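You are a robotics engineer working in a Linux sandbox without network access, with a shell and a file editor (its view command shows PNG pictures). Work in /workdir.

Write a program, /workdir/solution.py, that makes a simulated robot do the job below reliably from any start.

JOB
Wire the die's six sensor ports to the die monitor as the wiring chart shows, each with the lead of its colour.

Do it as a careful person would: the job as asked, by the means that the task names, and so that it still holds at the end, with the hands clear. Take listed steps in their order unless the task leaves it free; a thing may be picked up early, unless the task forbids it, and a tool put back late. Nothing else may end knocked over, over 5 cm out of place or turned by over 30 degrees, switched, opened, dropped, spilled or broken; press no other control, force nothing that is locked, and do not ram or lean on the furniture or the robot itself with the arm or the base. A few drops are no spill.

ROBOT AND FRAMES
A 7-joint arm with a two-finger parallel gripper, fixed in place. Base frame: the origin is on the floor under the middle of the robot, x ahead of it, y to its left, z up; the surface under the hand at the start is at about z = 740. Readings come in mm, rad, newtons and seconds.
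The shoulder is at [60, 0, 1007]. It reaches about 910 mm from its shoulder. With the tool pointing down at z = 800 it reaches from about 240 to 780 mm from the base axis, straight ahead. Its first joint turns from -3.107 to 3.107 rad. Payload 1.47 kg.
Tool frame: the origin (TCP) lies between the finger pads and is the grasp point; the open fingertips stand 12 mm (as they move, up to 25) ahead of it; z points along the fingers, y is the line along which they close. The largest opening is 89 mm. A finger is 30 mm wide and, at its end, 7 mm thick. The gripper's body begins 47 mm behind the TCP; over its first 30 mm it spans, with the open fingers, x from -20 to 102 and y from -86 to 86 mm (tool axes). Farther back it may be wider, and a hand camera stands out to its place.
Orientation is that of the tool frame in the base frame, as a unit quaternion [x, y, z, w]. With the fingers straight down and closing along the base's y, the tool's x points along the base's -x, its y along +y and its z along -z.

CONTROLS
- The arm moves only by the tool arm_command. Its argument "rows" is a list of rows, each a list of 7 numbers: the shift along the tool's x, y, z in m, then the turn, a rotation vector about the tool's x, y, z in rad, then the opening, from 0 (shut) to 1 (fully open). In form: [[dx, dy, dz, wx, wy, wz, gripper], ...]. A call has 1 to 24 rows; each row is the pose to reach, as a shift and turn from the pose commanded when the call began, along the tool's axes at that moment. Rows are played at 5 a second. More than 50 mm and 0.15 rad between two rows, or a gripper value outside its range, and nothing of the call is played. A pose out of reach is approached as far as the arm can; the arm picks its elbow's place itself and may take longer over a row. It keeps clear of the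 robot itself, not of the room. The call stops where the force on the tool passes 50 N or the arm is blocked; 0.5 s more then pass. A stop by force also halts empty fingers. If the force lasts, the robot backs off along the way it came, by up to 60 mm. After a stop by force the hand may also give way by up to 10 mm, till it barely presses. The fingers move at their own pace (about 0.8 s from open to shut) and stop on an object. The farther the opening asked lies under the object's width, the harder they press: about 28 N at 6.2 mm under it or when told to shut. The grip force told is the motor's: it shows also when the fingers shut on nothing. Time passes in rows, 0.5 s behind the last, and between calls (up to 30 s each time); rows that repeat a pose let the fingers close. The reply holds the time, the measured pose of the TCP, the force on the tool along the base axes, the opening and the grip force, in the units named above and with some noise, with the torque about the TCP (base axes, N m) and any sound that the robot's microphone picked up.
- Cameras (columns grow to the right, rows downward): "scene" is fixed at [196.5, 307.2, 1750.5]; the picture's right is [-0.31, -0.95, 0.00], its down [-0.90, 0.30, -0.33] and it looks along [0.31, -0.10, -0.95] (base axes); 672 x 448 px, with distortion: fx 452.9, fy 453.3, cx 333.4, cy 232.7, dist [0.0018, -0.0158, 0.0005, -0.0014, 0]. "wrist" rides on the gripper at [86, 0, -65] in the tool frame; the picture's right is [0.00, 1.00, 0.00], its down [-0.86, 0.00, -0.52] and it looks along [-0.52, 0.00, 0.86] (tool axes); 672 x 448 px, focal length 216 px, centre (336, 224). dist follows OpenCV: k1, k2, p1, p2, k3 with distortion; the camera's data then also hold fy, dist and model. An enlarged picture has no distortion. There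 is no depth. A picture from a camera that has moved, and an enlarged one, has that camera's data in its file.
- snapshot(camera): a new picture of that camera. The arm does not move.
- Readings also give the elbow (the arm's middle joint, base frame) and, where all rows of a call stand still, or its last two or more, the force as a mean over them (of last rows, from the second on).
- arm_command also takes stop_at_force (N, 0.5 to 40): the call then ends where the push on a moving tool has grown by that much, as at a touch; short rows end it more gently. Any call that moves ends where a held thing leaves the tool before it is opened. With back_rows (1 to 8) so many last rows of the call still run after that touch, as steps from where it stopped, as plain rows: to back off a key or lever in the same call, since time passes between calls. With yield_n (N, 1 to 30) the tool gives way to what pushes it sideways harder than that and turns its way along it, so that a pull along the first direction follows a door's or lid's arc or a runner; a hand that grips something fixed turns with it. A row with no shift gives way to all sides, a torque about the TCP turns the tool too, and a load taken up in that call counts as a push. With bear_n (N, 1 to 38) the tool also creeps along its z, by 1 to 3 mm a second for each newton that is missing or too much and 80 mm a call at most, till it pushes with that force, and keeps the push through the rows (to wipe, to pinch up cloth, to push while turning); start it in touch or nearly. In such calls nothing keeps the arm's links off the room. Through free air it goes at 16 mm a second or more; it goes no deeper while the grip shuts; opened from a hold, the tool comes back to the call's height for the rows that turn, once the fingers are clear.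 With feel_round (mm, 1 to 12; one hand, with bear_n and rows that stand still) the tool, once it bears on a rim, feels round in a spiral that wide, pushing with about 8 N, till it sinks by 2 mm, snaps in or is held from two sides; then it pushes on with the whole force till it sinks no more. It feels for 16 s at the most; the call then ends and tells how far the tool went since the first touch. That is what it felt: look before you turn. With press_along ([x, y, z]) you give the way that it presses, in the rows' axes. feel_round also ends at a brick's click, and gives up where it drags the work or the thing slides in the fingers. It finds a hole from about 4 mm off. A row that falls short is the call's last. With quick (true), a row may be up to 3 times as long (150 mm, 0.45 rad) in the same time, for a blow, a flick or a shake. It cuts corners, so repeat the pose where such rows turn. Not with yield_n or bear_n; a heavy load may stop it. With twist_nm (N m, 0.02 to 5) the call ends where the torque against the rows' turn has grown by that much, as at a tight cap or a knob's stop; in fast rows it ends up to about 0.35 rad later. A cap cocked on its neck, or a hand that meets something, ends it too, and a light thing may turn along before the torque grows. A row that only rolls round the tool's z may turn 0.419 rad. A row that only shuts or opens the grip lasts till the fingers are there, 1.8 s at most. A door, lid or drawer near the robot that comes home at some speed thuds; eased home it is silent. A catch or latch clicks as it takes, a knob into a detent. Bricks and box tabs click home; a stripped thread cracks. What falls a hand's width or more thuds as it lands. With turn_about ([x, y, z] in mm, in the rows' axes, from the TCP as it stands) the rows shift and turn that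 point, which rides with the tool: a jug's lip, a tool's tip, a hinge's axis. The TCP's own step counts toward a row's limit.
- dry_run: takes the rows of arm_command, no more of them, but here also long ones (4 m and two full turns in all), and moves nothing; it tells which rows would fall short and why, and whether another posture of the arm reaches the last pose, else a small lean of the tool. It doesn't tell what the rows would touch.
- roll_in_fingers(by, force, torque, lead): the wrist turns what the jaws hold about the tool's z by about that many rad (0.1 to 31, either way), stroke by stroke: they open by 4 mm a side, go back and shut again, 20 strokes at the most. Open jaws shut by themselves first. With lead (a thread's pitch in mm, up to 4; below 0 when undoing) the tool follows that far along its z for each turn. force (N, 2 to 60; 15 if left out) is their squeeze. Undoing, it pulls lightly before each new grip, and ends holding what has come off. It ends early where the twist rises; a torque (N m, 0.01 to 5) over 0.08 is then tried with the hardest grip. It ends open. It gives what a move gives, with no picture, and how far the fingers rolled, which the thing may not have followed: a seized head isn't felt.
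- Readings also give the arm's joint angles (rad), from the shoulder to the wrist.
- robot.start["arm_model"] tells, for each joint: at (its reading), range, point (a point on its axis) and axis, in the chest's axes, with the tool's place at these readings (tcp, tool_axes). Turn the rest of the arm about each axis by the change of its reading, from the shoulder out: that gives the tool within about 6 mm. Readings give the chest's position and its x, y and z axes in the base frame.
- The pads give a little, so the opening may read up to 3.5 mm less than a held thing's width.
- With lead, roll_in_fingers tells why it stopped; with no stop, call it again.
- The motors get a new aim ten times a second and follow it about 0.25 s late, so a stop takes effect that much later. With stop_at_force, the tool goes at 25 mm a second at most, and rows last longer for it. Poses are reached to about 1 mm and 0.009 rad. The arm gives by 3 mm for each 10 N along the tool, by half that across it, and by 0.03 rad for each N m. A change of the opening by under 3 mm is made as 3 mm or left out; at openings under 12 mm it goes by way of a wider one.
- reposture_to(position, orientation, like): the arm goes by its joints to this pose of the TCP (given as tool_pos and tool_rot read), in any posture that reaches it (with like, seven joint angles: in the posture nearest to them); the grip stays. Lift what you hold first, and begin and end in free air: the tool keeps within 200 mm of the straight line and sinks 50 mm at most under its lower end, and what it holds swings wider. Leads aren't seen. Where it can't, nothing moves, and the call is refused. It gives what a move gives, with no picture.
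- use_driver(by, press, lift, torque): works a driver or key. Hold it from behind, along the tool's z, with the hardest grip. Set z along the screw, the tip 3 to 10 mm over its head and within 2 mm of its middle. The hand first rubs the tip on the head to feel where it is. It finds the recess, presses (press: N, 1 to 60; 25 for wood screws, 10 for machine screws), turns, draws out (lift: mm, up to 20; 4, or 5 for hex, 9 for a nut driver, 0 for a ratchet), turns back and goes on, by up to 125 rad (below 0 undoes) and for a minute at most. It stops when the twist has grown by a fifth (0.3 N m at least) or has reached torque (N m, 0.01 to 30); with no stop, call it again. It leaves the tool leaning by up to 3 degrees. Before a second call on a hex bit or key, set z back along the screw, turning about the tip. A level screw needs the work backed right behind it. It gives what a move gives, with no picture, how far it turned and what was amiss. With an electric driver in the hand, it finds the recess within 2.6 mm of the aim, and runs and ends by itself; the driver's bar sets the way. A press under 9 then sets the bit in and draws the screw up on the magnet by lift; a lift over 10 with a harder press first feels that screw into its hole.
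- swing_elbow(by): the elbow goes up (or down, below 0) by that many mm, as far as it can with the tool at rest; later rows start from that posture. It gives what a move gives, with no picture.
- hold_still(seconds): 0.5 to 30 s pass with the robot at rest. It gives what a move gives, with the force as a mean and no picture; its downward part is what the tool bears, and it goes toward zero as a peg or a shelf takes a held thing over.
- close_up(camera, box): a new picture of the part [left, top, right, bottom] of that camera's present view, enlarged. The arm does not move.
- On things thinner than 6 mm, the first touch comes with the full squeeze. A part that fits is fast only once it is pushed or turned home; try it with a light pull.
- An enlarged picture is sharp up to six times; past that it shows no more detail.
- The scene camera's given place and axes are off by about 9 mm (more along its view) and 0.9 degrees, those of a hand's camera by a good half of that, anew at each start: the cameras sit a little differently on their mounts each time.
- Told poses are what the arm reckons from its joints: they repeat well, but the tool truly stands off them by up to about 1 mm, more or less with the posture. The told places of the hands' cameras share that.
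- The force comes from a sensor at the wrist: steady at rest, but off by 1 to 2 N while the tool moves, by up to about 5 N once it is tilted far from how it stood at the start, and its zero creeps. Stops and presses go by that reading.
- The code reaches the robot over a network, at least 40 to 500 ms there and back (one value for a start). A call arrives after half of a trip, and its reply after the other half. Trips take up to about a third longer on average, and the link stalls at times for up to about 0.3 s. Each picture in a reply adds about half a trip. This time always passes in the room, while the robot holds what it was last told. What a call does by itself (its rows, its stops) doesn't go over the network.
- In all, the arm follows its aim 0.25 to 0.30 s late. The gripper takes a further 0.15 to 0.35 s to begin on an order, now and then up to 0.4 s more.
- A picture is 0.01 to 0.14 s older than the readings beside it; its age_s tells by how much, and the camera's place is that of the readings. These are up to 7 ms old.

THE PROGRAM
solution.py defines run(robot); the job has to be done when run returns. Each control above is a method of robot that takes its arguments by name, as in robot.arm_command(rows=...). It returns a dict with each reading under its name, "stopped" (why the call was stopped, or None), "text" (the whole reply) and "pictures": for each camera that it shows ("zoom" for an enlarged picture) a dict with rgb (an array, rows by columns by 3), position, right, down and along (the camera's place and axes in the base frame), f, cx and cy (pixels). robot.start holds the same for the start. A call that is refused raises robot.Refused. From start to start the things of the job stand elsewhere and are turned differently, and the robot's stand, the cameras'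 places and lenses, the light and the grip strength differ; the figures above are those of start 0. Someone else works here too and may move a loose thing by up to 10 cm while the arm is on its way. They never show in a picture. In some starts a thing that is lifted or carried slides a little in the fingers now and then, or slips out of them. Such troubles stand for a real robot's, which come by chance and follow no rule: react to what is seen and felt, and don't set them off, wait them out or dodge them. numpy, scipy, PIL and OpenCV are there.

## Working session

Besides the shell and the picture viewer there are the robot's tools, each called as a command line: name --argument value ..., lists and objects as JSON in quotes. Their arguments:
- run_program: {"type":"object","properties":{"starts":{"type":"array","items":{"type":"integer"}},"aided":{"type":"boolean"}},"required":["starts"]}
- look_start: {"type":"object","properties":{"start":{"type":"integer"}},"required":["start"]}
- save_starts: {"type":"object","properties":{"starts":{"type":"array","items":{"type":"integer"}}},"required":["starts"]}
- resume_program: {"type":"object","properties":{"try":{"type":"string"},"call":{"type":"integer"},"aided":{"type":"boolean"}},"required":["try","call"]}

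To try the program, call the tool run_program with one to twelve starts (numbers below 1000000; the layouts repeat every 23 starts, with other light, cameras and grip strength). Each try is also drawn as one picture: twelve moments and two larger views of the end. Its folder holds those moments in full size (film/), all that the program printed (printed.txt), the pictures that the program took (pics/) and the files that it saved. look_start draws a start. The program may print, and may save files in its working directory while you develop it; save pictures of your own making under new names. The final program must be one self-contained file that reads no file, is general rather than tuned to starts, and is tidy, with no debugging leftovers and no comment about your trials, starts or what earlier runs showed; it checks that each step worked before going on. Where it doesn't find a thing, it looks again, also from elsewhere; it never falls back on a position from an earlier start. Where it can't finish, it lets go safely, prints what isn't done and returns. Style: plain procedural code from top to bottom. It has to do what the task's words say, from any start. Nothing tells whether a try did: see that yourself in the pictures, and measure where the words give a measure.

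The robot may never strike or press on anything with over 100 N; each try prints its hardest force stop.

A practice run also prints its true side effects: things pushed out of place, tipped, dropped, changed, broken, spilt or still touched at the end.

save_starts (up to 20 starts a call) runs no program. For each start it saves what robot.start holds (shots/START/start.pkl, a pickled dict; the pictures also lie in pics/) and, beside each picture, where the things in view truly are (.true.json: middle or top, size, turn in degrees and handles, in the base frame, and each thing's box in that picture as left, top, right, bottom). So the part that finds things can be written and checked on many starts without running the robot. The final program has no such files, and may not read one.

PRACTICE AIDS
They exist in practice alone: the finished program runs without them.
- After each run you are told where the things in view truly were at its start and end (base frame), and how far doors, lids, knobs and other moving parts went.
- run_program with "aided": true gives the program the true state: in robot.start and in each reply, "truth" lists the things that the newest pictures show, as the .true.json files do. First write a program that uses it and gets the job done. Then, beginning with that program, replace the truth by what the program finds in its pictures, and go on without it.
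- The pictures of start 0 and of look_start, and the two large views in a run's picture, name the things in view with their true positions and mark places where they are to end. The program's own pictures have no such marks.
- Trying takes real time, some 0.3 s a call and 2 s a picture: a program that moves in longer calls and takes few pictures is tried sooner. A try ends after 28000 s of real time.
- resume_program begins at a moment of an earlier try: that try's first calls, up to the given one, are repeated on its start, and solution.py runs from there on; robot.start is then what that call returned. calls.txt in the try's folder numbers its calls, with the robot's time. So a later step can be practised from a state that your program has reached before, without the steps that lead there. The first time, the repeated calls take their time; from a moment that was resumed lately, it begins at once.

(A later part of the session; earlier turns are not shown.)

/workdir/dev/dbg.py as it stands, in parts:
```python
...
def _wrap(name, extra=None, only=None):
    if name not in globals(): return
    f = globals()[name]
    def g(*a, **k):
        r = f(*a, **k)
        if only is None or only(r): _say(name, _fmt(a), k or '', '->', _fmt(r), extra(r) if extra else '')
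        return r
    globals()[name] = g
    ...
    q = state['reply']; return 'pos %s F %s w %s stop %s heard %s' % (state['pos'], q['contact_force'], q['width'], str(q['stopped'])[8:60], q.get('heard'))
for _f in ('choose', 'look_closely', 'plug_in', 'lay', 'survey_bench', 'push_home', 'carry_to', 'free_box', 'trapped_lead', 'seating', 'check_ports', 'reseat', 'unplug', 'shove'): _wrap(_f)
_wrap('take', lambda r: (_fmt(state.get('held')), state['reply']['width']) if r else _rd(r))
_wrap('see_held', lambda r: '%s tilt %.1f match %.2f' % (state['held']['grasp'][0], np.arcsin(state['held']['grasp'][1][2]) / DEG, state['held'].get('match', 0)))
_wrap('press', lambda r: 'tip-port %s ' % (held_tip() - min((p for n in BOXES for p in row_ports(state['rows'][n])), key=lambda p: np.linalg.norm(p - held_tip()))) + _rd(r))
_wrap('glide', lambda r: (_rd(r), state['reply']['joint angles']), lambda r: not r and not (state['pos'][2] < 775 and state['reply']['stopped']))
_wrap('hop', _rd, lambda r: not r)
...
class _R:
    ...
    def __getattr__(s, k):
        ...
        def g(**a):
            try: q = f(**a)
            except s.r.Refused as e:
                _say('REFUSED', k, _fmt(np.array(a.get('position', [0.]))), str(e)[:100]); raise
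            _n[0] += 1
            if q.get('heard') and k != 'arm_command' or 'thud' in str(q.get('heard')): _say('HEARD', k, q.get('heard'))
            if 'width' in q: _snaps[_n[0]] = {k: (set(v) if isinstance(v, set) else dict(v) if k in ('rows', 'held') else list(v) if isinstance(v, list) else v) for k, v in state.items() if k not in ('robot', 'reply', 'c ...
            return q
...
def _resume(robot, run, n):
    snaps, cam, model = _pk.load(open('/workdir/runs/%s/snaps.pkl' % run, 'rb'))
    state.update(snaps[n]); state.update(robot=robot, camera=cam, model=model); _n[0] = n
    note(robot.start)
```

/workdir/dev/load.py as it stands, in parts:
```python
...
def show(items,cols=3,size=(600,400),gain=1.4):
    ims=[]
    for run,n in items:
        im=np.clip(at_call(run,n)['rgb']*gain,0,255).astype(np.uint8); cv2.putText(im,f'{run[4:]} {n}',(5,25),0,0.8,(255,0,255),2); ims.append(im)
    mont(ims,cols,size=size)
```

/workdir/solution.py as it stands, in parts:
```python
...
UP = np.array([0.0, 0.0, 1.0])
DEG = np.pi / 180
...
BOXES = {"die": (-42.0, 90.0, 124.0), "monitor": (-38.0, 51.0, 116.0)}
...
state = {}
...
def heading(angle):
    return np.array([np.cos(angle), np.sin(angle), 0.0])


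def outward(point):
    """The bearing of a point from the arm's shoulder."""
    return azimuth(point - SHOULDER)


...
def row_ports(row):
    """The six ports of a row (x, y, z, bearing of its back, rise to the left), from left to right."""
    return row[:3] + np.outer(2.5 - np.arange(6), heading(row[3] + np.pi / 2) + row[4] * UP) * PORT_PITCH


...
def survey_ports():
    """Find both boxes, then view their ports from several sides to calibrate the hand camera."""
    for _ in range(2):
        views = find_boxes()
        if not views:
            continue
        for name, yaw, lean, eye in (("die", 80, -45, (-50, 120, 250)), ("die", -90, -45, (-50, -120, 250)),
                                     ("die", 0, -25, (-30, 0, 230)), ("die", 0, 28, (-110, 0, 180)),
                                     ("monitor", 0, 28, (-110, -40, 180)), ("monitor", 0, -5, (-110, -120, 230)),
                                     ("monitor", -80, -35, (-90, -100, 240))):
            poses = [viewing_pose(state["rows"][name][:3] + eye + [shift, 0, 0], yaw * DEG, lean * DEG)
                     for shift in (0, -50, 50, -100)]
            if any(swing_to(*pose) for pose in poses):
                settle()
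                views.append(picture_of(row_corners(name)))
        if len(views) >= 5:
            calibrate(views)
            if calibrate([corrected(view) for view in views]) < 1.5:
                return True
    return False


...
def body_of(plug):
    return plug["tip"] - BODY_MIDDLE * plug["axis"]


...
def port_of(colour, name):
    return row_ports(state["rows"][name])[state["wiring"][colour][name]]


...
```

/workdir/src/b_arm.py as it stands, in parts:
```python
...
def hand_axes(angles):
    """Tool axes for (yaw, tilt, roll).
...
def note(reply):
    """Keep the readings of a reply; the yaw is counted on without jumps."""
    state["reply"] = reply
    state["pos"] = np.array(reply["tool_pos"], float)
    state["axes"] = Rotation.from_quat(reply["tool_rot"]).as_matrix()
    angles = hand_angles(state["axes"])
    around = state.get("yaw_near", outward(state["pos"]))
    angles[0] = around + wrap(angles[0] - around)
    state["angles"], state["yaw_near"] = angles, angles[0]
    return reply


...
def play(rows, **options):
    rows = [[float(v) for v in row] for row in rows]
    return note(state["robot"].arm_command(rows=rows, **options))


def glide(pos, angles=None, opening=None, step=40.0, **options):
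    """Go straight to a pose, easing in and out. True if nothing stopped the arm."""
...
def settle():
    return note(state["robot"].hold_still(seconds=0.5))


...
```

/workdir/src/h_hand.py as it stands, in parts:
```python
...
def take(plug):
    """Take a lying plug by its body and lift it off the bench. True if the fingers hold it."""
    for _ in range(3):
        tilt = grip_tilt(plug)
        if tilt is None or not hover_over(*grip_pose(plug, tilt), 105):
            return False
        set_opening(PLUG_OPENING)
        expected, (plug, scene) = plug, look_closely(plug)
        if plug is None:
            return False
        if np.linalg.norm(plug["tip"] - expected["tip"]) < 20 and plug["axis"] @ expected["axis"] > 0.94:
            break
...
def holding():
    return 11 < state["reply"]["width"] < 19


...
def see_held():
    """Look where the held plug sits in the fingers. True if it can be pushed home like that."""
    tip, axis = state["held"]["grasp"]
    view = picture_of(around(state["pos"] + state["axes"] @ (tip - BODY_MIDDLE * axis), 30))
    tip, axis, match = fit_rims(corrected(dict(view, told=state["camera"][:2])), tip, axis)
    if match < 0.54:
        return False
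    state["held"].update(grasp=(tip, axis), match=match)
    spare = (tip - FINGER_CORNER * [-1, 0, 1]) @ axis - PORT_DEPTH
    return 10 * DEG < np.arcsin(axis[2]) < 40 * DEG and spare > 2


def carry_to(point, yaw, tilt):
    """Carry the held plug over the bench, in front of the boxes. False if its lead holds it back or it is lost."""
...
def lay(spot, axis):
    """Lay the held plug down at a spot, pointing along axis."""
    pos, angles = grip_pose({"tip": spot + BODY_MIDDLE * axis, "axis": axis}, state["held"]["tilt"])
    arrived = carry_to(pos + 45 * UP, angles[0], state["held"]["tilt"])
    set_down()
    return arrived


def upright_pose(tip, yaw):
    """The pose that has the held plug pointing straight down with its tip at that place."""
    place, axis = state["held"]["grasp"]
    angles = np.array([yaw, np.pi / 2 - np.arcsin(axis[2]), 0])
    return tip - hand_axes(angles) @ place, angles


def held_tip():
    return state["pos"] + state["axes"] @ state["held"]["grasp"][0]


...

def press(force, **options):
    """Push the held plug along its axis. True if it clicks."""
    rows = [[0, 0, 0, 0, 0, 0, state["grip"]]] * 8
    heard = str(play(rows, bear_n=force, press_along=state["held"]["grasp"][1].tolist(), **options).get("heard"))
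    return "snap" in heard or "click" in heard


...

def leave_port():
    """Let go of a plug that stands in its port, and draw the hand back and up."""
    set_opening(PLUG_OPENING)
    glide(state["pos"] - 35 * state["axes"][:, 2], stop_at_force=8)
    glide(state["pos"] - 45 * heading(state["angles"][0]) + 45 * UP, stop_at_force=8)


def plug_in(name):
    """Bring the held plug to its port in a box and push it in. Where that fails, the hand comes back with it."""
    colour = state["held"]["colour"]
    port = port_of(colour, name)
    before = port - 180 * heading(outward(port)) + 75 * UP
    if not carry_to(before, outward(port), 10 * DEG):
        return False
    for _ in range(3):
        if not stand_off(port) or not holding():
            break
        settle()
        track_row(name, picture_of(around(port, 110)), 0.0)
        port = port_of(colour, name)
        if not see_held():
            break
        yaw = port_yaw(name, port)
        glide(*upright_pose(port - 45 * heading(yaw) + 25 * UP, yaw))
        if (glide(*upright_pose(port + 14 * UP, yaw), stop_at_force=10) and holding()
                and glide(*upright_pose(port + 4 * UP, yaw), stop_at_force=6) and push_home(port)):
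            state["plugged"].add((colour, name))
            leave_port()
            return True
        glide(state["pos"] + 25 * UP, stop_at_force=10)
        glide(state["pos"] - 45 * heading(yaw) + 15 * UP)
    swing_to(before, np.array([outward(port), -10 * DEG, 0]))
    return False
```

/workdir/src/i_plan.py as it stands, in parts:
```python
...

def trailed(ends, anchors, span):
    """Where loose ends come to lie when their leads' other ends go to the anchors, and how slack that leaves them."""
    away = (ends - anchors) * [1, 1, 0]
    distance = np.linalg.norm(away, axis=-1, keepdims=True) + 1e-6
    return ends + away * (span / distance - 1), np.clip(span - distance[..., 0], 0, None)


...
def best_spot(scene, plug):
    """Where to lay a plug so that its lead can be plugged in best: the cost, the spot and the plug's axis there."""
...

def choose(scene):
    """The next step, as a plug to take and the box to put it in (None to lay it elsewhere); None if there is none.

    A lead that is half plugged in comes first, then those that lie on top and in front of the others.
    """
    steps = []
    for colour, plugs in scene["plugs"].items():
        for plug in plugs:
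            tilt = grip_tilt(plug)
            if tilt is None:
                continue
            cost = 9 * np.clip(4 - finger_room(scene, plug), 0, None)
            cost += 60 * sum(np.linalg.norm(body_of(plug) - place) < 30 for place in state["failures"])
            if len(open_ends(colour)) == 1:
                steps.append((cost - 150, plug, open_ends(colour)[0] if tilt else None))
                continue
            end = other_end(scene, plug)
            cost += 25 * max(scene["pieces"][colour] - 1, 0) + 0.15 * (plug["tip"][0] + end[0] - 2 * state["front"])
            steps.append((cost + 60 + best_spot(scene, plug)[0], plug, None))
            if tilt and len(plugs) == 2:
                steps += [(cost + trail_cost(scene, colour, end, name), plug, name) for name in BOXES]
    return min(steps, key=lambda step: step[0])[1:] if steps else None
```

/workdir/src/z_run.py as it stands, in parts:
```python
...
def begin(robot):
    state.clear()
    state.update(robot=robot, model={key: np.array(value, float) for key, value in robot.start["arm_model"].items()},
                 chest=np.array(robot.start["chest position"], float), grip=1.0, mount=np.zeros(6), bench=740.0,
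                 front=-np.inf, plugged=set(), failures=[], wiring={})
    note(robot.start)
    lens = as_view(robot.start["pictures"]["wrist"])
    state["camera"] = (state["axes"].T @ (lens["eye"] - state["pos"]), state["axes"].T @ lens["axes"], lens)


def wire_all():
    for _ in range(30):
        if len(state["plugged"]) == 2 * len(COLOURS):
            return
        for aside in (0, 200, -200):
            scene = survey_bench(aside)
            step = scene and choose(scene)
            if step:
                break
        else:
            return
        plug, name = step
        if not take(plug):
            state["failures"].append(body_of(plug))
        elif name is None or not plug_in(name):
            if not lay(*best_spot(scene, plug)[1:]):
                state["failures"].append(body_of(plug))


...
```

resume_program --try "runs/015_start10" --call 51

```text
start 10: the program ran to its end; ended at 233 s after 132 calls; force stops 0; side effects: ds blue lead b is still touched; picture: runs/017_start10/film.png
truly, at the start (base frame, mm): yellow lead middle [489.0, 328.0, 743.0]; yellow plug middle [508.0, 599.0, 747.0], turned -4.0 degrees; yellow plug middle [469.0, 57.0, 747.0], turned 176.0 degrees; blue lead middle [432.0, 339.0, 743.0]; blue plug middle [433.0, 591.0, 747.0], turned 180.0 degrees; blue plug middle [431.0, 87.0, 747.0], turned 0.0 degrees; red lead middle [562.0, 209.0, 743.0]; red plug middle [558.0, 481.0, 747.0], turned 1.0 degrees; red plug middle [564.0, -63.0, 747.0], turned -179.0 degrees; green lead middle [451.0, 208.0, 743.0]; green plug middle [458.0, 459.0, 747.0], turned -2.0 degrees; green plug middle [443.0, -44.0, 747.0], turned 179.0 degrees; white lead middle [506.0, 227.0, 743.0]; white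 plug middle [505.0, 478.0, 747.0], turned 0.0 degrees; white plug middle [508.0, -25.0, 747.0], turned -179.0 degrees; orange lead middle [394.0, 219.0, 743.0]
truly, at the end (base frame, mm): yellow lead middle [489.0, 328.0, 743.0]; yellow plug middle [508.0, 599.0, 747.0], turned -4.0 degrees; blue lead middle [540.0, 282.0, 823.0]; blue plug middle [395.0, 456.0, 747.0], turned 36.0 degrees; blue plug middle [631.0, 136.0, 860.0], turned -177.0 degrees; red lead middle [562.0, 209.0, 743.0]; red plug middle [558.0, 481.0, 747.0], turned 1.0 degrees; red plug middle [564.0, -63.0, 747.0], turned -179.0 degrees; green lead middle [453.0, 207.0, 743.0]; green plug middle [473.0, 458.0, 748.0], turned 173.0 degrees; white lead middle [506.0, 227.0, 743.0]; white plug middle [505.0, 478.0, 747.0], turned 0.0 degrees; orange lead middle [392.0, 219.0, 744.0]; orange plug middle [368.0, 490.0, 747.0], turned 8.0 degrees; sensor die middle [654.0, 80.0, 765.0], turned -88.0 degrees; die monitor middle [667.0, 364.0, 765.0], turned -105.0 degrees
(0, 0) None [ 0.6 0.2 -1 ]|[ 2 -0 2.] [ 0.1 -0.9 -2.9]|[ 1 -1 4.] [-0.4 -1 -3.3]|[ 0 -1 6.] [-0.5 -1 -4.9]|[-1 -1 10.]
   tilt 30.6 [-27.4   0.7  43.5]
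(2, 0) None [ 2 -0.5 -2 ]|[ 2 -1 2.] [ 1.9 -0.4 -3.3]|[ 0 -1 4.] [ 1.9 -0.4 -3.7]|[ 0 -2 7.] [ 1.9 -0.6 -5.1]|[-0 -1 9.]
   tilt 34.8 [-24.8   0.6  45.1]
(-2, 0) None [-1.8 0.2 0.2]|[-1 -0 4.] [-1.2 0.1 0.1]|[-1 -1 8.] [-1.3 0.3 0.1]|[ 0 -0 10.]
   tilt 35.6 [-24.6   0.7  45.7]
(0, 2) None [ 0.2 2 -0.2]|[-0 0 4.] [ 0.5 2 -0.2]|[-1 -0 7.] [ 0.6 1.9 -0.2]|[ 0 -0 9.]
   tilt 36.4 [-24.1   0.7  46. ]
(0, -2) None [ 0 -1.6 -1.1]|[-0 1 3.] [ 0.2 -1.6 -2.2]|[-1 1 5.] [ 0.2 -1.5 -3.3]|[-1 1 7.] [ 0.2 -1.6 -4 ]|[-0 0 10.]
   tilt 43.0 [-21.4   0.8  49.8]
(3, 0) None [ 3.1 0.4 -0.5]|[-2 -0 4.] [ 3.1 0.5 -0.4]|[-1 0 6.] [ 3.6 0.5 -0.5]|[-2 0 10.]
   tilt 42.9 [-20.6   0.6  49. ]
(-3, 0) None [-3  0.2 0.8]|[-2 -0 5.] [-2.9 0.3 0.8]|[-1 -1 7.] [-2.3 0.3 0.7]|[-1 -1 10.]
   tilt 42.6 [-20.4   0.7  48.6]
(0, 3) None [0.2 3 1.1]|[-1 -1 7.] [0.5 3 1 ]|[-1 -0 9.]
   tilt 42.0 [-21.2   0.7  48.7]
(0, -3) None [ 0.5 -3  0.1]|[-0 1 5.] [ 0.6 -2.8 0 ]|[0 1 7.] [-0.2 -2.1 -3.5]|[1 2 7.] [-0.5 -2.2 -4.1]|[1 1 9.]
   tilt 42.8 [-22.4   1.1  49.6]
(0, 4.5) None [-0.2 4.3 -1.6]|[-1 0 2.] [ 0  4.3 -1.7]|[-2 -0 5.] [ 0.1 4.4 -1.7]|[-2 -0 7.] [ 0.3 4.5 -1.8]|[-3 -0 11.]
   tilt 42.9 [-22.7   1.1  49.8]
(0, 0.01) None [-0.3 0.2 -2 ]|[0 0 2.] [-0.2 0.1 -2 ]|[-1 1 6.] [ 0  0.2 -2 ]|[-2 -0 9.] [ 0.7 0.5 -2 ]|[-3 -0 13.] [ 0.8 0.1 -2 ]|[-3 0 17.] [ 0.8 0.3 -2.5]|[-2 -0 20.] [-0.8 0 -5.6]|[-2 -1 21.] [-0.4 0.4 -5.9]|[-4 -1 26.] [ 0.4 0.3 -6.5]|[-4 -1 29.]
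   tilt 41.5 [-25.5   1.6  49.6]
['-9.1:6', '-8.6:4', '-7.9:1', '-5.0:0', '-3.0:0', '-0.2:0', '1.8:0', '4.6:0', '7.0:0', '9.5:0', '11.9:0', '14.8:0', '17.0:0', '19.6:0', '22.2:0', '24.4:0', '26.5:0', '29.2:0', '31.3:0', '34.2:-0']
plugged 0 bad 0 real 103
```

```bash
cd /workdir && python3 - <<'E'
p='src/h_hand.py'; s=open(p).read()
a=s.index('def press(force'); b=s.index('def leave_port')
s=s[:a]+'''def feed(aim, angles, drop):
    """Lower the held plug by a step, or raise it. Gives the force that it then bears.

    Under load the arm gives forward, which would turn the plug in the fingers, so its tip is kept over aim.
    Sideways it yields to the port.
    """
    forward, aside = heading(outward(aim)), heading(outward(aim) + np.pi / 2)
    force = state["reply"]["contact_force"] - state["weight"]
    ahead = 0.8 * (aim - held_tip()) @ forward - 0.2 * drop * (force[2] > 1)
    shift = ahead * forward + 0.15 * (force @ aside) * aside - drop * UP
    pitch = 0.8 * Rotation.from_matrix(state["axes"].T @ hand_axes(angles)).as_rotvec()[1]
    play([[*(state["axes"].T @ shift / 1000), 0, pitch, 0, state["grip"]]] * 3,
         turn_about=state["held"]["grasp"][0].tolist())
    return load()


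def load():
    return state["reply"]["contact_force"][2] - state["weight"][2]


def bear(aim, angles, force, step):
    """Feed the held plug down until it bears this force or clicks. Gives how far it sank since it touched."""
    touched = None
    for _ in range(14):
        if touched is None and load() > 1.5:
            touched = held_tip()[2]
        if load() > force or "snap" in state["sounds"] or held_tip()[2] < aim[2] - 17 or not holding():
            break
        feed(aim, angles, step)
    return 0.0 if touched is None else touched - held_tip()[2]


def relieve(aim, angles):
    """Raise the hand until it no longer presses on the plug."""
    for _ in range(8):
        if load() > 2.5:
            feed(aim, angles, -min(0.7 * load(), 8))


def push_home(port, yaw):
    """Feel for the hole with the plug that hangs just over a port, and push it in. True if it has clicked in."""
    state["weight"] = np.array(settle()["contact_force"])
    state["sounds"] = ""
    for turn in (None, 0, 180, -60, 120, -120, 60):
        aim = port if turn is None else port + 2.6 * heading(yaw + turn * DEG)
        pos, angles = upright_pose(aim + 3 * UP, yaw)
        glide(pos, angles)
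        entered = bear(aim, angles, 8.5, 2.8) > 0.8
        if entered:
            bear(aim, angles, 27, 3.5)
        relieve(aim, angles)
        if "snap" in state["sounds"]:
            return True
        for _ in range(6):
            if held_tip()[2] < port[2] + 2:
                feed(aim, angles, -4)
        if entered or not holding():
            break
    return False


'''+s[b:]
s=s.replace('''        glide(*upright_pose(port - 45 * heading(yaw) + 25 * UP, yaw))
        if (glide(*upright_pose(port + 14 * UP, yaw), stop_at_force=10) and holding()
                and glide(*upright_pose(port + 4 * UP, yaw), stop_at_force=6) and push_home(port)):
''','''        glide(*upright_pose(port - 45 * heading(yaw) + 14 * UP, yaw))
        if glide(*upright_pose(port + 5 * UP, yaw), stop_at_force=8) and holding() and push_home(port, yaw):
''')
s=s.replace('''        glide(state["pos"] + 25 * UP, stop_at_force=10)
        glide(state["pos"] - 45 * heading(yaw) + 15 * UP)
''','''        glide(state["pos"] + 10 * UP, stop_at_force=10)
        glide(state["pos"] - 45 * heading(yaw) + 25 * UP, stop_at_force=10)
''')
s=s.replace('''    if not carry_to(before, outward(port), 10 * DEG):''','''    if not state["held"]["tilt"] or not carry_to(before, outward(port), 10 * DEG):''')
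s=s.replace('return 10 * DEG < np.arcsin(axis[2]) < 40 * DEG and spare > 2','return 17 * DEG < np.arcsin(axis[2]) < 37 * DEG and spare > 2')
s=s.replace('''    for _ in range(3):
        if not stand_off''','''    for _ in range(2):
        if not stand_off''')
open(p,'w').write(s)
p='src/b_arm.py'; s=open(p).read()
s=s.replace('''    state["reply"] = reply
''','''    state["reply"] = reply
    state["sounds"] += str(reply.get("heard") or "")
''')
open(p,'w').write(s)
p='src/z_run.py'; s=open(p).read()
s=s.replace('wiring={})','wiring={}, sounds="")')
s=s.replace('''        elif name is None or not plug_in(name):
            if not lay(*best_spot(scene, plug)[1:]):
                state["failures"].append(body_of(plug))''','''        elif name is None or not plug_in(name):
            if not lay(*best_spot(scene, plug)[1:]):
                state["failures"].append(body_of(plug))''')
open(p,'w').write(s)
p='src/i_plan.py'; s=open(p).read()
s=s.replace('''            cost += 25 * max(scene["pieces"][colour] - 1, 0) + 0.15 * (plug["tip"][0] + end[0] - 2 * state["front"])
''','''            cost += 25 * max(scene["pieces"][colour] - 1, 0) + 1.5 * (span(colour) - min(map(span, scene["plugs"])))
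''')
s=s.replace('''def choose(scene):''','''def span(colour):
    return np.linalg.norm(port_of(colour, "die") - port_of(colour, "monitor"))


def choose(scene):''')
s=s.replace('def trailed(ends, anchors, span):','def trailed(ends, anchors, length):').replace('return ends + away * (span / distance - 1), np.clip(span - distance[..., 0], 0, None)','return ends + away * (length / distance - 1), np.clip(length - distance[..., 0], 0, None)')
open(p,'w').write(s)
p='dev/dbg.py'; s=open(p).read()
s=s.replace("'push_home', ","")
s=s.replace('''_wrap('glide',''','''def _tp(r):
    port = min((p for n in BOXES for p in row_ports(state['rows'][n])), key=lambda p: np.linalg.norm(p - held_tip()))
    d = held_tip() - port; y = state['angles'][0]
    return np.array([d @ heading(y), d @ heading(y + np.pi / 2), d[2]])
def _bear(a, ang, f, st):
    r = _bear0(a, ang, f, st); _bl.append('%.1f@%s/%.0fN' % (r, _tp(0), load())); return r
_bear0, bear, _bl = bear, _bear, []
def _after(r):
    out = ' '.join(_bl); _bl.clear()
    if r:
        g = state['held']['grasp']; _see0(); out += ' seen %s tilt %.1f' % (_tp(0), np.arcsin(state['held']['grasp'][1][2]) / DEG); state['held']['grasp'] = g
    return out
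_wrap('push_home', _after)
_wrap('glide',''')
s=s.replace("_wrap('see_held',","_see0 = see_held\n_wrap('see_held',")
s=s.replace("if q.get('heard') and k != 'arm_command' or 'thud' in str(q.get('heard')):","if q.get('heard') and q.get('heard') != 'snap':")
s=s.replace('''    state.update(snaps[n]);''','''    state['sounds'] = ''; state.update(snaps[n]);''')
open(p,'w').write(s)
E
cat > dev/lg.py <<'E'
import sys,re
def lg(run,full=False,lo=0,hi=99999):
    out=[]
    for l in open(f'/workdir/runs/{run}/log.txt'):
        l=re.sub(r'scene\([^)]*\)| sco=[0-9.]+|in row \d+: ','',l.rstrip()); l=re.sub(r'\((\'|")\{\'colour.*','',l); l=re.sub(r' +',' ',l).replace('[ ','[').replace(' ]',']')
        l=l.replace('the force on the tool changed by as much as','force')
        n=int(l.split()[0]); w=l.split()[2]
        if not lo<=n<=hi: continue
        if w in ('calibrate','read_chart','survey_bench'): continue
        if w=='track_row' and not full: continue
        if w in('carry_to','take','plug_in','see_held') and '-> True' in l and not full: continue
        if w=='look_closely' and 'None' not in l and not full: continue
        l=re.sub(r'^(\d+) \d+s ',r'\1 ',l); l=re.sub(r'push_home \(.*?\) -> ','push ',l).replace('choose () -> ','')
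        out.append(l[:200])
    return out
if __name__=='__main__':
    a=sys.argv[1:]
    for r in a[0].split(','): print('==',r); print('\n'.join(lg(r,len(a)>1 and a[1]=='f',*map(int,a[2:]))))
E
cat src/*.py dev/dbg.py > solution.py && python3 -c "import ast;ast.parse(open('solution.py').read())"
```

```text
(no output)
```

run_program --starts '[8,10,0,2]'

```text
start 8: the program ran to its end; ended at 1430 s after 711 calls; force stops 0; side effects: ds white lead a is still touched; picture: runs/018_start8/film.png
truly, at the start (base frame, mm): yellow lead middle [486.0, 180.0, 743.0]; yellow plug middle [486.0, 452.0, 747.0], turned 0.0 degrees; yellow plug middle [486.0, -92.0, 747.0], turned -180.0 degrees; blue lead middle [365.0, 168.0, 743.0]; blue plug middle [367.0, 420.0, 747.0], turned 180.0 degrees; blue plug middle [364.0, -84.0, 747.0], turned -1.0 degrees; red lead middle [570.0, 152.0, 743.0]; red plug middle [578.0, 424.0, 747.0], turned -2.0 degrees; red plug middle [559.0, -119.0, 747.0], turned 178.0 degrees; green lead middle [450.0, 169.0, 743.0]; green plug middle [449.0, 420.0, 747.0], turned 0.0 degrees; green plug middle [450.0, -83.0, 747.0], turned -179.0 degrees; white lead middle [550.0, 301.0, 743.0]; white plug middle [562.0, 553.0, 747.0], turned -3.0 degrees; white plug middle [538.0, 50.0, 747.0], turned 178.0 degrees; orange lead middle [420.0, 222.0, 743.0]
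truly, at the end (base frame, mm): yellow lead middle [676.0, 179.0, 817.0]; yellow plug middle [662.0, 301.0, 809.0], turned 22.0 degrees; yellow plug middle [674.0, 130.0, 808.0], turned 152.0 degrees; blue lead middle [665.0, 273.0, 861.0]; blue plug middle [644.0, 408.0, 808.0], turned 112.0 degrees; blue plug middle [664.0, 96.0, 809.0], turned -178.0 degrees; red lead middle [664.0, 69.0, 837.0]; red plug middle [657.0, 59.0, 809.0], turned 36.0 degrees; red plug middle [672.0, 229.0, 809.0], turned 138.0 degrees; green lead middle [448.0, 165.0, 743.0]; green plug middle [449.0, 417.0, 748.0], turned 179.0 degrees; green plug middle [458.0, -86.0, 748.0], turned 30.0 degrees; white lead middle [565.0, 167.0, 850.0]; white plug middle [456.0, -7.0, 839.0], turned 75.0 degrees; white plug middle [666.0, 265.0, 808.0], turned -161.0 degrees; orange lead middle [419.0, 222.0, 743.0]
aborted
plugged 7 bad 5 real 1023

start 10: the program ran to its end; ended at 1320 s after 794 calls; force stops 0; side effects: none; picture: runs/018_start10/film.png
truly, at the start (base frame, mm): yellow lead middle [489.0, 328.0, 743.0]; yellow plug middle [508.0, 599.0, 747.0], turned -4.0 degrees; yellow plug middle [469.0, 57.0, 747.0], turned 176.0 degrees; blue lead middle [432.0, 339.0, 743.0]; blue plug middle [433.0, 591.0, 747.0], turned 180.0 degrees; blue plug middle [431.0, 87.0, 747.0], turned 0.0 degrees; red lead middle [562.0, 209.0, 743.0]; red plug middle [558.0, 481.0, 747.0], turned 1.0 degrees; red plug middle [564.0, -63.0, 747.0], turned -179.0 degrees; green lead middle [451.0, 208.0, 743.0]; green plug middle [458.0, 459.0, 747.0], turned -2.0 degrees; green plug middle [443.0, -44.0, 747.0], turned 179.0 degrees; white lead middle [506.0, 227.0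, 743.0]; white plug middle [505.0, 478.0, 747.0], turned 0.0 degrees; white plug middle [508.0, -25.0, 747.0], turned -179.0 degrees; orange lead middle [394.0, 219.0, 743.0]
truly, at the end (base frame, mm): yellow lead middle [725.0, 287.0, 877.0]; yellow plug middle [655.0, 349.0, 808.0], turned 46.0 degrees; yellow plug middle [625.0, 169.0, 809.0], turned -167.0 degrees; blue lead middle [617.0, 288.0, 809.0]; blue plug middle [683.0, 453.0, 808.0], turned -20.0 degrees; blue plug middle [490.0, 95.0, 748.0], turned -49.0 degrees; red lead middle [655.0, 167.0, 833.0]; red plug middle [637.0, 279.0, 808.0], turned 25.0 degrees; red plug middle [626.0, 97.0, 808.0], turned 132.0 degrees; green lead middle [454.0, 207.0, 743.0]; green plug middle [473.0, 458.0, 748.0], turned -6.0 degrees; green plug middle [444.0, -44.0, 748.0], turned 178.0 degrees; white lead middle [690.0, 183.0, 888.0]; white plug middle [646.0, 314.0, 808.0], turned 91.0 degrees; white plug middle [628.0, 25.0, 809.0], turned 162.0 degrees; orange lead middle [393.0, 219.0, 744.0]
plugged 7 bad 1 real 722

start 0: the program ran to its end; ended at 789 s after 443 calls; force stops 0; side effects: none; picture: runs/018_start0/film.png
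truly, at the start (base frame, mm): yellow lead middle [527.0, 75.0, 743.0]; yellow plug middle [537.0, 347.0, 747.0], turned -2.0 degrees; yellow plug middle [517.0, -196.0, 747.0], turned 178.0 degrees; blue lead middle [430.0, 137.0, 743.0]; blue plug middle [430.0, 389.0, 747.0], turned -180.0 degrees; blue plug middle [430.0, -114.0, 747.0], turned 0.0 degrees; red lead middle [655.0, 239.0, 743.0]; red plug middle [700.0, 507.0, 747.0], turned -10.0 degrees; red plug middle [608.0, -28.0, 747.0], turned 170.0 degrees; green lead middle [492.0, 265.0, 743.0]; green plug middle [482.0, 517.0, 747.0], turned 2.0 degrees; green plug middle [502.0, 14.0, 747.0], turned -177.0 degrees; white lead middle [590.0, 144.0, 743.0]; white plug middle [591.0, 396.0, 747.0], turned -1.0 degrees; white plug middle [589.0, -108.0, 747.0], turned -180.0 degrees; orange lead middle [476.0, 115.0, 743.0]
truly, at the end (base frame, mm): yellow lead middle [776.0, 121.0, 864.0]; yellow plug middle [704.0, 243.0, 808.0], turned 14.0 degrees; yellow plug middle [681.0, 79.0, 808.0], turned 130.0 degrees; blue lead middle [704.0, 216.0, 843.0]; blue plug middle [721.0, 351.0, 808.0], turned 97.0 degrees; blue plug middle [679.0, 44.0, 808.0], turned -177.0 degrees; red lead middle [656.0, 239.0, 743.0]; red plug middle [700.0, 507.0, 748.0], turned -9.0 degrees; red plug middle [608.0, -28.0, 748.0], turned 170.0 degrees; green lead middle [737.0, 147.0, 884.0]; green plug middle [715.0, 315.0, 808.0], turned -45.0 degrees; green plug middle [676.0, -28.0, 808.0], turned -119.0 degrees; white lead middle [752.0, 80.0, 877.0]; white plug middle [698.0, 208.0, 808.0], turned 73.0 degrees; white plug middle [675.0, -64.0, 808.0], turned 162.0 degrees; orange lead middle [737.0, 93.0, 881.0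]
plugged 10 bad 0 real 473

start 2: the program ran to its end; ended at 921 s after 561 calls; force stops 0; side effects: none; picture: runs/018_start2/film.png
truly, at the start (base frame, mm): yellow lead middle [429.0, 72.0, 744.0]; yellow plug middle [450.0, 341.0, 748.0], turned -178.0 degrees; yellow plug middle [428.0, -199.0, 747.0], turned -1.0 degrees; blue lead middle [327.0, 185.0, 743.0]; blue plug middle [315.0, 436.0, 747.0], turned -177.0 degrees; blue plug middle [339.0, -66.0, 747.0], turned 2.0 degrees; red lead middle [514.0, 108.0, 743.0]; red plug middle [516.0, 379.0, 747.0], turned -1.0 degrees; red plug middle [509.0, -164.0, 747.0], turned 179.0 degrees; green lead middle [396.0, 129.0, 743.0]; green plug middle [394.0, 381.0, 747.0], turned 0.0 degrees; green plug middle [398.0, -123.0, 747.0], turned -179.0 degrees; white lead middle [450.0, 163.0, 743.0]; white plug middle [425.0, 412.0, 747.0], turned -3.0 degrees; white plug middle [463.0, -87.0, 747.0], turned -176.0 degrees; orange lead middle [359.0, 107.0, 743.0]
truly, at the end (base frame, mm): yellow lead middle [666.0, 128.0, 866.0]; yellow plug middle [586.0, 245.0, 808.0], turned 18.0 degrees; yellow plug middle [573.0, 79.0, 808.0], turned 124.0 degrees; blue lead middle [637.0, 185.0, 871.0]; blue plug middle [589.0, 354.0, 808.0], turned 21.0 degrees; blue plug middle [575.0, 44.0, 808.0], turned 109.0 degrees; red lead middle [616.0, 28.0, 849.0]; red plug middle [583.0, 174.0, 808.0], turned 31.0 degrees; red plug middle [577.0, 7.0, 808.0], turned 120.0 degrees; green lead middle [618.0, 153.0, 887.0]; green plug middle [588.0, 318.0, 808.0], turned -98.0 degrees; green plug middle [578.0, -28.0, 808.0], turned -38.0 degrees; white lead middle [631.0, 58.0, 895.0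]; white plug middle [584.0, 210.0, 808.0], turned 15.0 degrees; white plug middle [580.0, -64.0, 809.0], turned 133.0 degrees; orange lead middle [615.0, 80.0, 895.0]
plugged 12 bad 1 real 603
```

```bash
cd /workdir && python3 dev/lg.py 018_start2,018_start10 | cut -c1-170; python3 dev/lg.py 018_start0 | tail -3;  python3 dev/lg.py 018_start8 | tail -32 | cut -c1-170
```

```text
== 018_start2
25 survey_ports () -> True ('[-6.2 -2.4 2.8 -0.7 0.1 -0.1]', '([578. -9.4 790.4 3.4 -0.1], [586.6 264.9 790.1 -1.8 0.1])')
38 (<yellow [450.7 334.3 748.2] 75>, monitor)
68 push True 3.3@[0.3 -1.5 -2.8]/9N 5.5@[-0.3 -1.6 -8.3]/15N seen [0.7 -1.6 -9.3] tilt 28.3
76 (<yellow [440. -186.4 748.2] -113>, die)
104 push True 3.7@[0.2 -1.1 -4.7]/12N 4.6@[-0.9 -1.2 -9.3]/14N seen [0.8 -1.3 -8.9] tilt 27.0
112 (<red [508.1 -156. 748.2] -90>, None)
128 lay ([347.1 -287. 748.2], [-0.25 -0.97 0.]) -> True
133 (<red [471.2 230.3 748.2] 82>, monitor)
161 push True 2.2@[0.3 -1.8 -3.]/9N 5.6@[0.3 -1.7 -8.5]/10N seen [0.6 -1.7 -9.4] tilt 26.6
169 (<red [350.3 -204.1 748.2] -135>, die)
197 push True 2.7@[0.4 -0.7 -4.4]/11N 4.8@[-0.3 -1. -9.2]/13N seen [0.8 -1. -9.2] tilt 27.3
205 (<blue [317.3 431.9 748.2] 90>, monitor)
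235 push True 2.6@[0.3 -0.8 -3.3]/11N 5.1@[0.3 -1. -8.5]/11N seen [0.5 -1. -9.4] tilt 25.9
243 (<blue [359.4 6.6 748.2] -135>, die)
271 push True 3.1@[0.3 -0.8 -4.6]/10N 4.7@[-0.2 -0.9 -9.3]/14N seen [0.9 -1.1 -9.3] tilt 28.5
279 (<green [447.9 -112.7 748.2] -75>, die)
307 push True 3.1@[0.3 -0.8 -4.3]/11N 4.9@[-0.4 -1. -9.2]/13N seen [0.8 -1. -8.6] tilt 28.1
315 (<green [407.3 355.5 748.2] 120>, monitor)
330 see_held () -> False [-20.3 0.5 39.4] tilt 24.8 match 0.81
332 plug_in (monitor) -> False
338 lay ([467.3 342.8 748.2], [-0.29 0.96 -0.]) -> True
343 (<green [450.4 353.1 748.2] 127>, None)
358 lay ([467.2 342.7 748.2], [-0.29 0.96 -0.]) -> True
363 (<green [463.4 345. 748.2] 112>, monitor)
393 push True 2.9@[0.2 -1.5 -3.8]/9N 5.5@[0.2 -1.3 -9.4]/14N seen [0.4 -1.2 -8.7] tilt 25.5
401 (<white [420.2 410.9 748.2] 97>, monitor)
428 push True 3.6@[0.1 -0.9 -3.]/9N 5.3@[-0.7 -1.4 -8.4]/10N seen [0.7 -1.2 -9.4] tilt 26.6
436 (<white [520.2 -155.7 748.2] -83>, None)
452 lay ([407.2 -137. 748.2], [-0.45 -0.89 -0.]) -> True
457 (<white [405.5 -140. 748.2] -120>, die)
485 push True 2.8@[0.5 -0.9 -4.4]/10N 5.1@[-1.2 -1.2 -9.4]/14N seen [1.3 -1.1 -8.8] tilt 28.8
493 (<orange [365.2 370.9 748.2] 90>, monitor)
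522 push True 2.6@[0.5 -1.1 -3.7]/10N 4.9@[-0.1 -1.6 -8.6]/12N seen [0.3 -1.7 -8.8] tilt 26.2
530 (<orange [377.5 -109.5 748.2] -128>, die)
558 push True 4.8@[-0.5 -1.5 -5.4]/11N 4.6@[-0.8 -1.7 -10.]/10N seen [1.1 -1.8 -10.] tilt 27.6
== 018_start10
25 survey_ports () -> True ('[-4.4 -3.8 -3.8 0.5 0.3 0.2]', '([626.5 79.7 789.7 1.6 0.2], [659.5 366.6 789.3 -14.9 0.1])')
38 (<yellow [471. 65.2 747.4] -90>, die)
67 push True 3.3@[0.2 -0.8 -4.3]/10N 4.8@[-0.7 -0.5 -9.1]/11N seen [-2.4 -0.5 -8.1] tilt 24.2
75 (<yellow [504.9 582.4 747.4] 97>, monitor)
104 push True 2.7@[-0.2 -0.6 -3.8]/9N 5.3@[0.1 -0.8 -9.1]/11N seen [1.4 -0.8 -9.3] tilt 26.3
112 (<red [559. 474.4 747.4] 90>, monitor)
142 push True 4.5@[-0.2 -0.8 -3.2]/10N 4.9@[-0.1 -0.8 -8.1]/13N seen [1.6 -1.1 -9.7] tilt 26.8
150 (<red [593.9 -158.7 747.4] -90>, None)
165 lay ([497.9 -86.7 747.4], [-0.35 -0.94 -0.]) -> True
170 (<red [493.9 -92.7 747.4] -90>, die)
198 push True 2.9@[0.9 -1.1 -4.2]/11N 4.9@[0.4 -1.1 -9.2]/12N seen [1.2 -1.3 -9.4] tilt 27.3
206 (<white [509.2 -24.9 747.4] -90>, die)
238 push True 3.6@[0. -1. -4.6]/11N 5.0@[-0.5 -1.4 -9.6]/13N seen [1.9 -1.4 -9.3] tilt 28.8
246 (<white [519. 397.6 747.4] 120>, None)
261 lay ([498. 393.1 747.4], [-0.33 0.94 -0.]) -> True
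266 (<white [496.3 397. 747.4] 112>, monitor)
295 push True 3.9@[0.1 -1.1 -3.1]/10N 5.2@[0.3 -1.2 -8.3]/12N seen [0.8 -1.3 -8.8] tilt 25.9
303 (<blue [431.1 95.2 747.4] -90>, die)
341 push False 7.4@[-0.2 -1.3 -4.9]/9N 11.2@[-1.7 -1.8 -16.1]/29N
347 see_held () -> False [-19.2 0.7 35.9] tilt 27.4 match 0.74
349 plug_in (die) -> False
355 lay ([498.1 78.2 747.4], [0.13 -0.99 0.]) -> True
360 (<blue [406.9 463. 747.4] 135>, monitor)
391 push True 3.5@[0.2 -0.6 -3.9]/9N 5.3@[0.6 -0.9 -9.1]/14N seen [0.9 -0.9 -9.1] tilt 26.4
399 (<blue [500.2 85.1 747.4] -135>, None)
414 lay ([498.2 108.1 747.4], [-0.47 -0.88 -0.]) -> True
419 (<blue [491.2 99.1 747.4] -135>, None)
434 lay ([498.2 108.1 747.4], [-0.47 -0.88 -0.]) -> True
439 (<blue [494.2 99.1 747.4] -135>, None)
454 lay ([498.2 108.1 747.4], [-0.47 -0.88 -0.]) -> True
459 (<blue [493.8 97.7 747.4] -135>, None)
474 lay ([498.2 108.1 747.4], [-0.47 -0.88 -0.]) -> True
479 (<blue [494.2 100.1 747.4] -135>, None)
494 lay ([498.2 108.1 747.4], [-0.47 -0.88 -0.]) -> True
499 (<blue [496.2 99.1 747.4] -135>, None)
514 lay ([498.2 108.1 747.4], [-0.47 -0.88 -0.]) -> True
519 (<blue [494. 100.7 747.4] -143>, None)
534 lay ([498.2 108.1 747.4], [-0.47 -0.88 -0.]) -> True
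539 (<blue [494. 100.7 747.4] -143>, None)
554 lay ([498.2 108.1 747.4], [-0.47 -0.88 -0.]) -> True
559 (<blue [493. 100.7 747.4] -143>, None)
574 lay ([498.2 108.1 747.4], [-0.47 -0.88 -0.]) -> True
579 (<blue [494. 100.7 747.4] -143>, None)
594 lay ([498.2 108.1 747.4], [-0.47 -0.88 -0.]) -> True
599 (<blue [493. 100.7 747.4] -143>, None)
614 lay ([498.2 108.1 747.4], [-0.47 -0.88 -0.]) -> True
619 (<blue [495.2 99.1 747.4] -135>, None)
634 lay ([498.2 108.1 747.4], [-0.47 -0.88 -0.]) -> True
639 (<blue [494.2 100.1 747.4] -135>, None)
654 lay ([498.2 108.1 747.4], [-0.47 -0.88 -0.]) -> True
659 (<blue [492.8 98.7 747.4] -135>, None)
674 lay ([498.2 108.1 747.4], [-0.47 -0.88 -0.]) -> True
679 (<blue [494.2 99.1 747.4] -135>, None)
694 lay ([498.2 108.1 747.4], [-0.47 -0.88 -0.]) -> True
699 (<blue [494.7 96.7 747.4] -135>, None)
714 lay ([498.2 108.1 747.4], [-0.47 -0.88 -0.]) -> True
719 (<blue [493.2 99.1 747.4] -135>, None)
734 lay ([498.2 108.1 747.4], [-0.47 -0.88 -0.]) -> True
739 (<blue [496.7 98.7 747.4] -135>, None)
754 lay ([498.2 108.1 747.4], [-0.47 -0.88 -0.]) -> True
759 (<blue [494.2 100.1 747.4] -135>, None)
774 lay ([498.2 108.1 747.4], [-0.47 -0.88 -0.]) -> True
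779 (<blue [494.2 99.1 747.4] -135>, None)
794 lay ([498.2 108.1 747.4], [-0.47 -0.88 -0.]) -> True
433 None
438 None
443 None
211 (<blue [361.6 -79. 746.8] -90>, die)
246 push True 3.1@[0.2 -0.5 -4.2]/9N 10.2@[-1.3 -1.7 -14.5]/27N seen [1.2 -1.8 -9.2] tilt 29.1
254 (<blue [378.2 390. 746.8] 142>, monitor)
286 push True 3.5@[0.2 -1.4 -4.8]/10N 4.9@[-0.7 -1.6 -9.6]/16N seen [1.4 -1.5 -8.9] tilt 27.8
294 (<white [562.4 543.1 746.8] 82>, None)
309 lay ([419.4 591.3 746.8], [-0.24 0.97 0.]) -> True
314 (<white [550.4 120.3 746.8] -75>, monitor)
344 push True 3.9@[0. -1. -5.1]/10N 5.2@[0. -1.7 -10.3]/12N seen [1.4 -1.6 -10.1] tilt 27.6
352 (<white [423.3 574.8 746.8] 135>, die)
386 push False 4.3@[0.1 -1.3 -5.4]/12N 3.5@[-0.8 -2. -8.8]/28N
411 push False 3.8@[0.2 -1.4 -4.8]/12N 2.5@[-1. -1.8 -7.3]/29N
415 plug_in (die) -> False
421 lay ([449.7 591.4 746.8], [-0.55 0.83 -0.]) -> True
426 (<white [446.7 592.1 746.8] 120>, die)
459 push False 2.9@[0.2 -1. -3.8]/11N 3.1@[-1.2 -1.5 -7.]/28N
484 push False 2.5@[0.6 -1.1 -3.5]/9N 3.5@[-0.7 -1.5 -7.]/28N
488 plug_in (die) -> False
494 lay ([449.7 591.4 746.8], [-0.55 0.83 -0.]) -> True
499 (<white [452.6 593. 746.8] 120>, die)
532 push False 3.3@[0.4 -1.3 -3.1]/9N 3.4@[-1.1 -1.7 -6.5]/28N
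557 push False 2.9@[0.4 -0.9 -4.]/10N 2.6@[0. -1.6 -6.7]/30N
561 plug_in (die) -> False
567 lay ([449.9 591.2 746.8], [-0.55 0.83 -0.]) -> True
572 (<white [450.9 592.9 746.8] 120>, die)
606 push False 3.1@[0.6 -1.2 -4.6]/10N 3.6@[-0.7 -1.9 -8.2]/28N
631 push False 2.8@[0.6 -1.2 -4.1]/9N 3.4@[-0.9 -2. -7.5]/31N
635 plug_in (die) -> False
641 lay ([449.9 591.2 746.8], [-0.55 0.83 -0.]) -> True
646 (<white [451.8 592.1 746.8] 120>, die)
681 push False 3.1@[0.7 -1.3 -4.2]/10N 4.9@[-0.6 -1.9 -9.1]/30N
707 push False 2.6@[1. -1.3 -3.9]/9N 2.9@[-1.2 -1.8 -6.8]/30N
711 plug_in (die) -> False
```

```bash
cd /workdir && python3 -c "
exec(open('/workdir/dev/load.py').read())
show([('018_start10',317),('018_start10',346),('018_start10',397),('018_start8',226),('018_start8',368),('018_start8',441),('018_start0',431),('018_start0',432),('018_start2',544)])"
```

```text
(no output)
```

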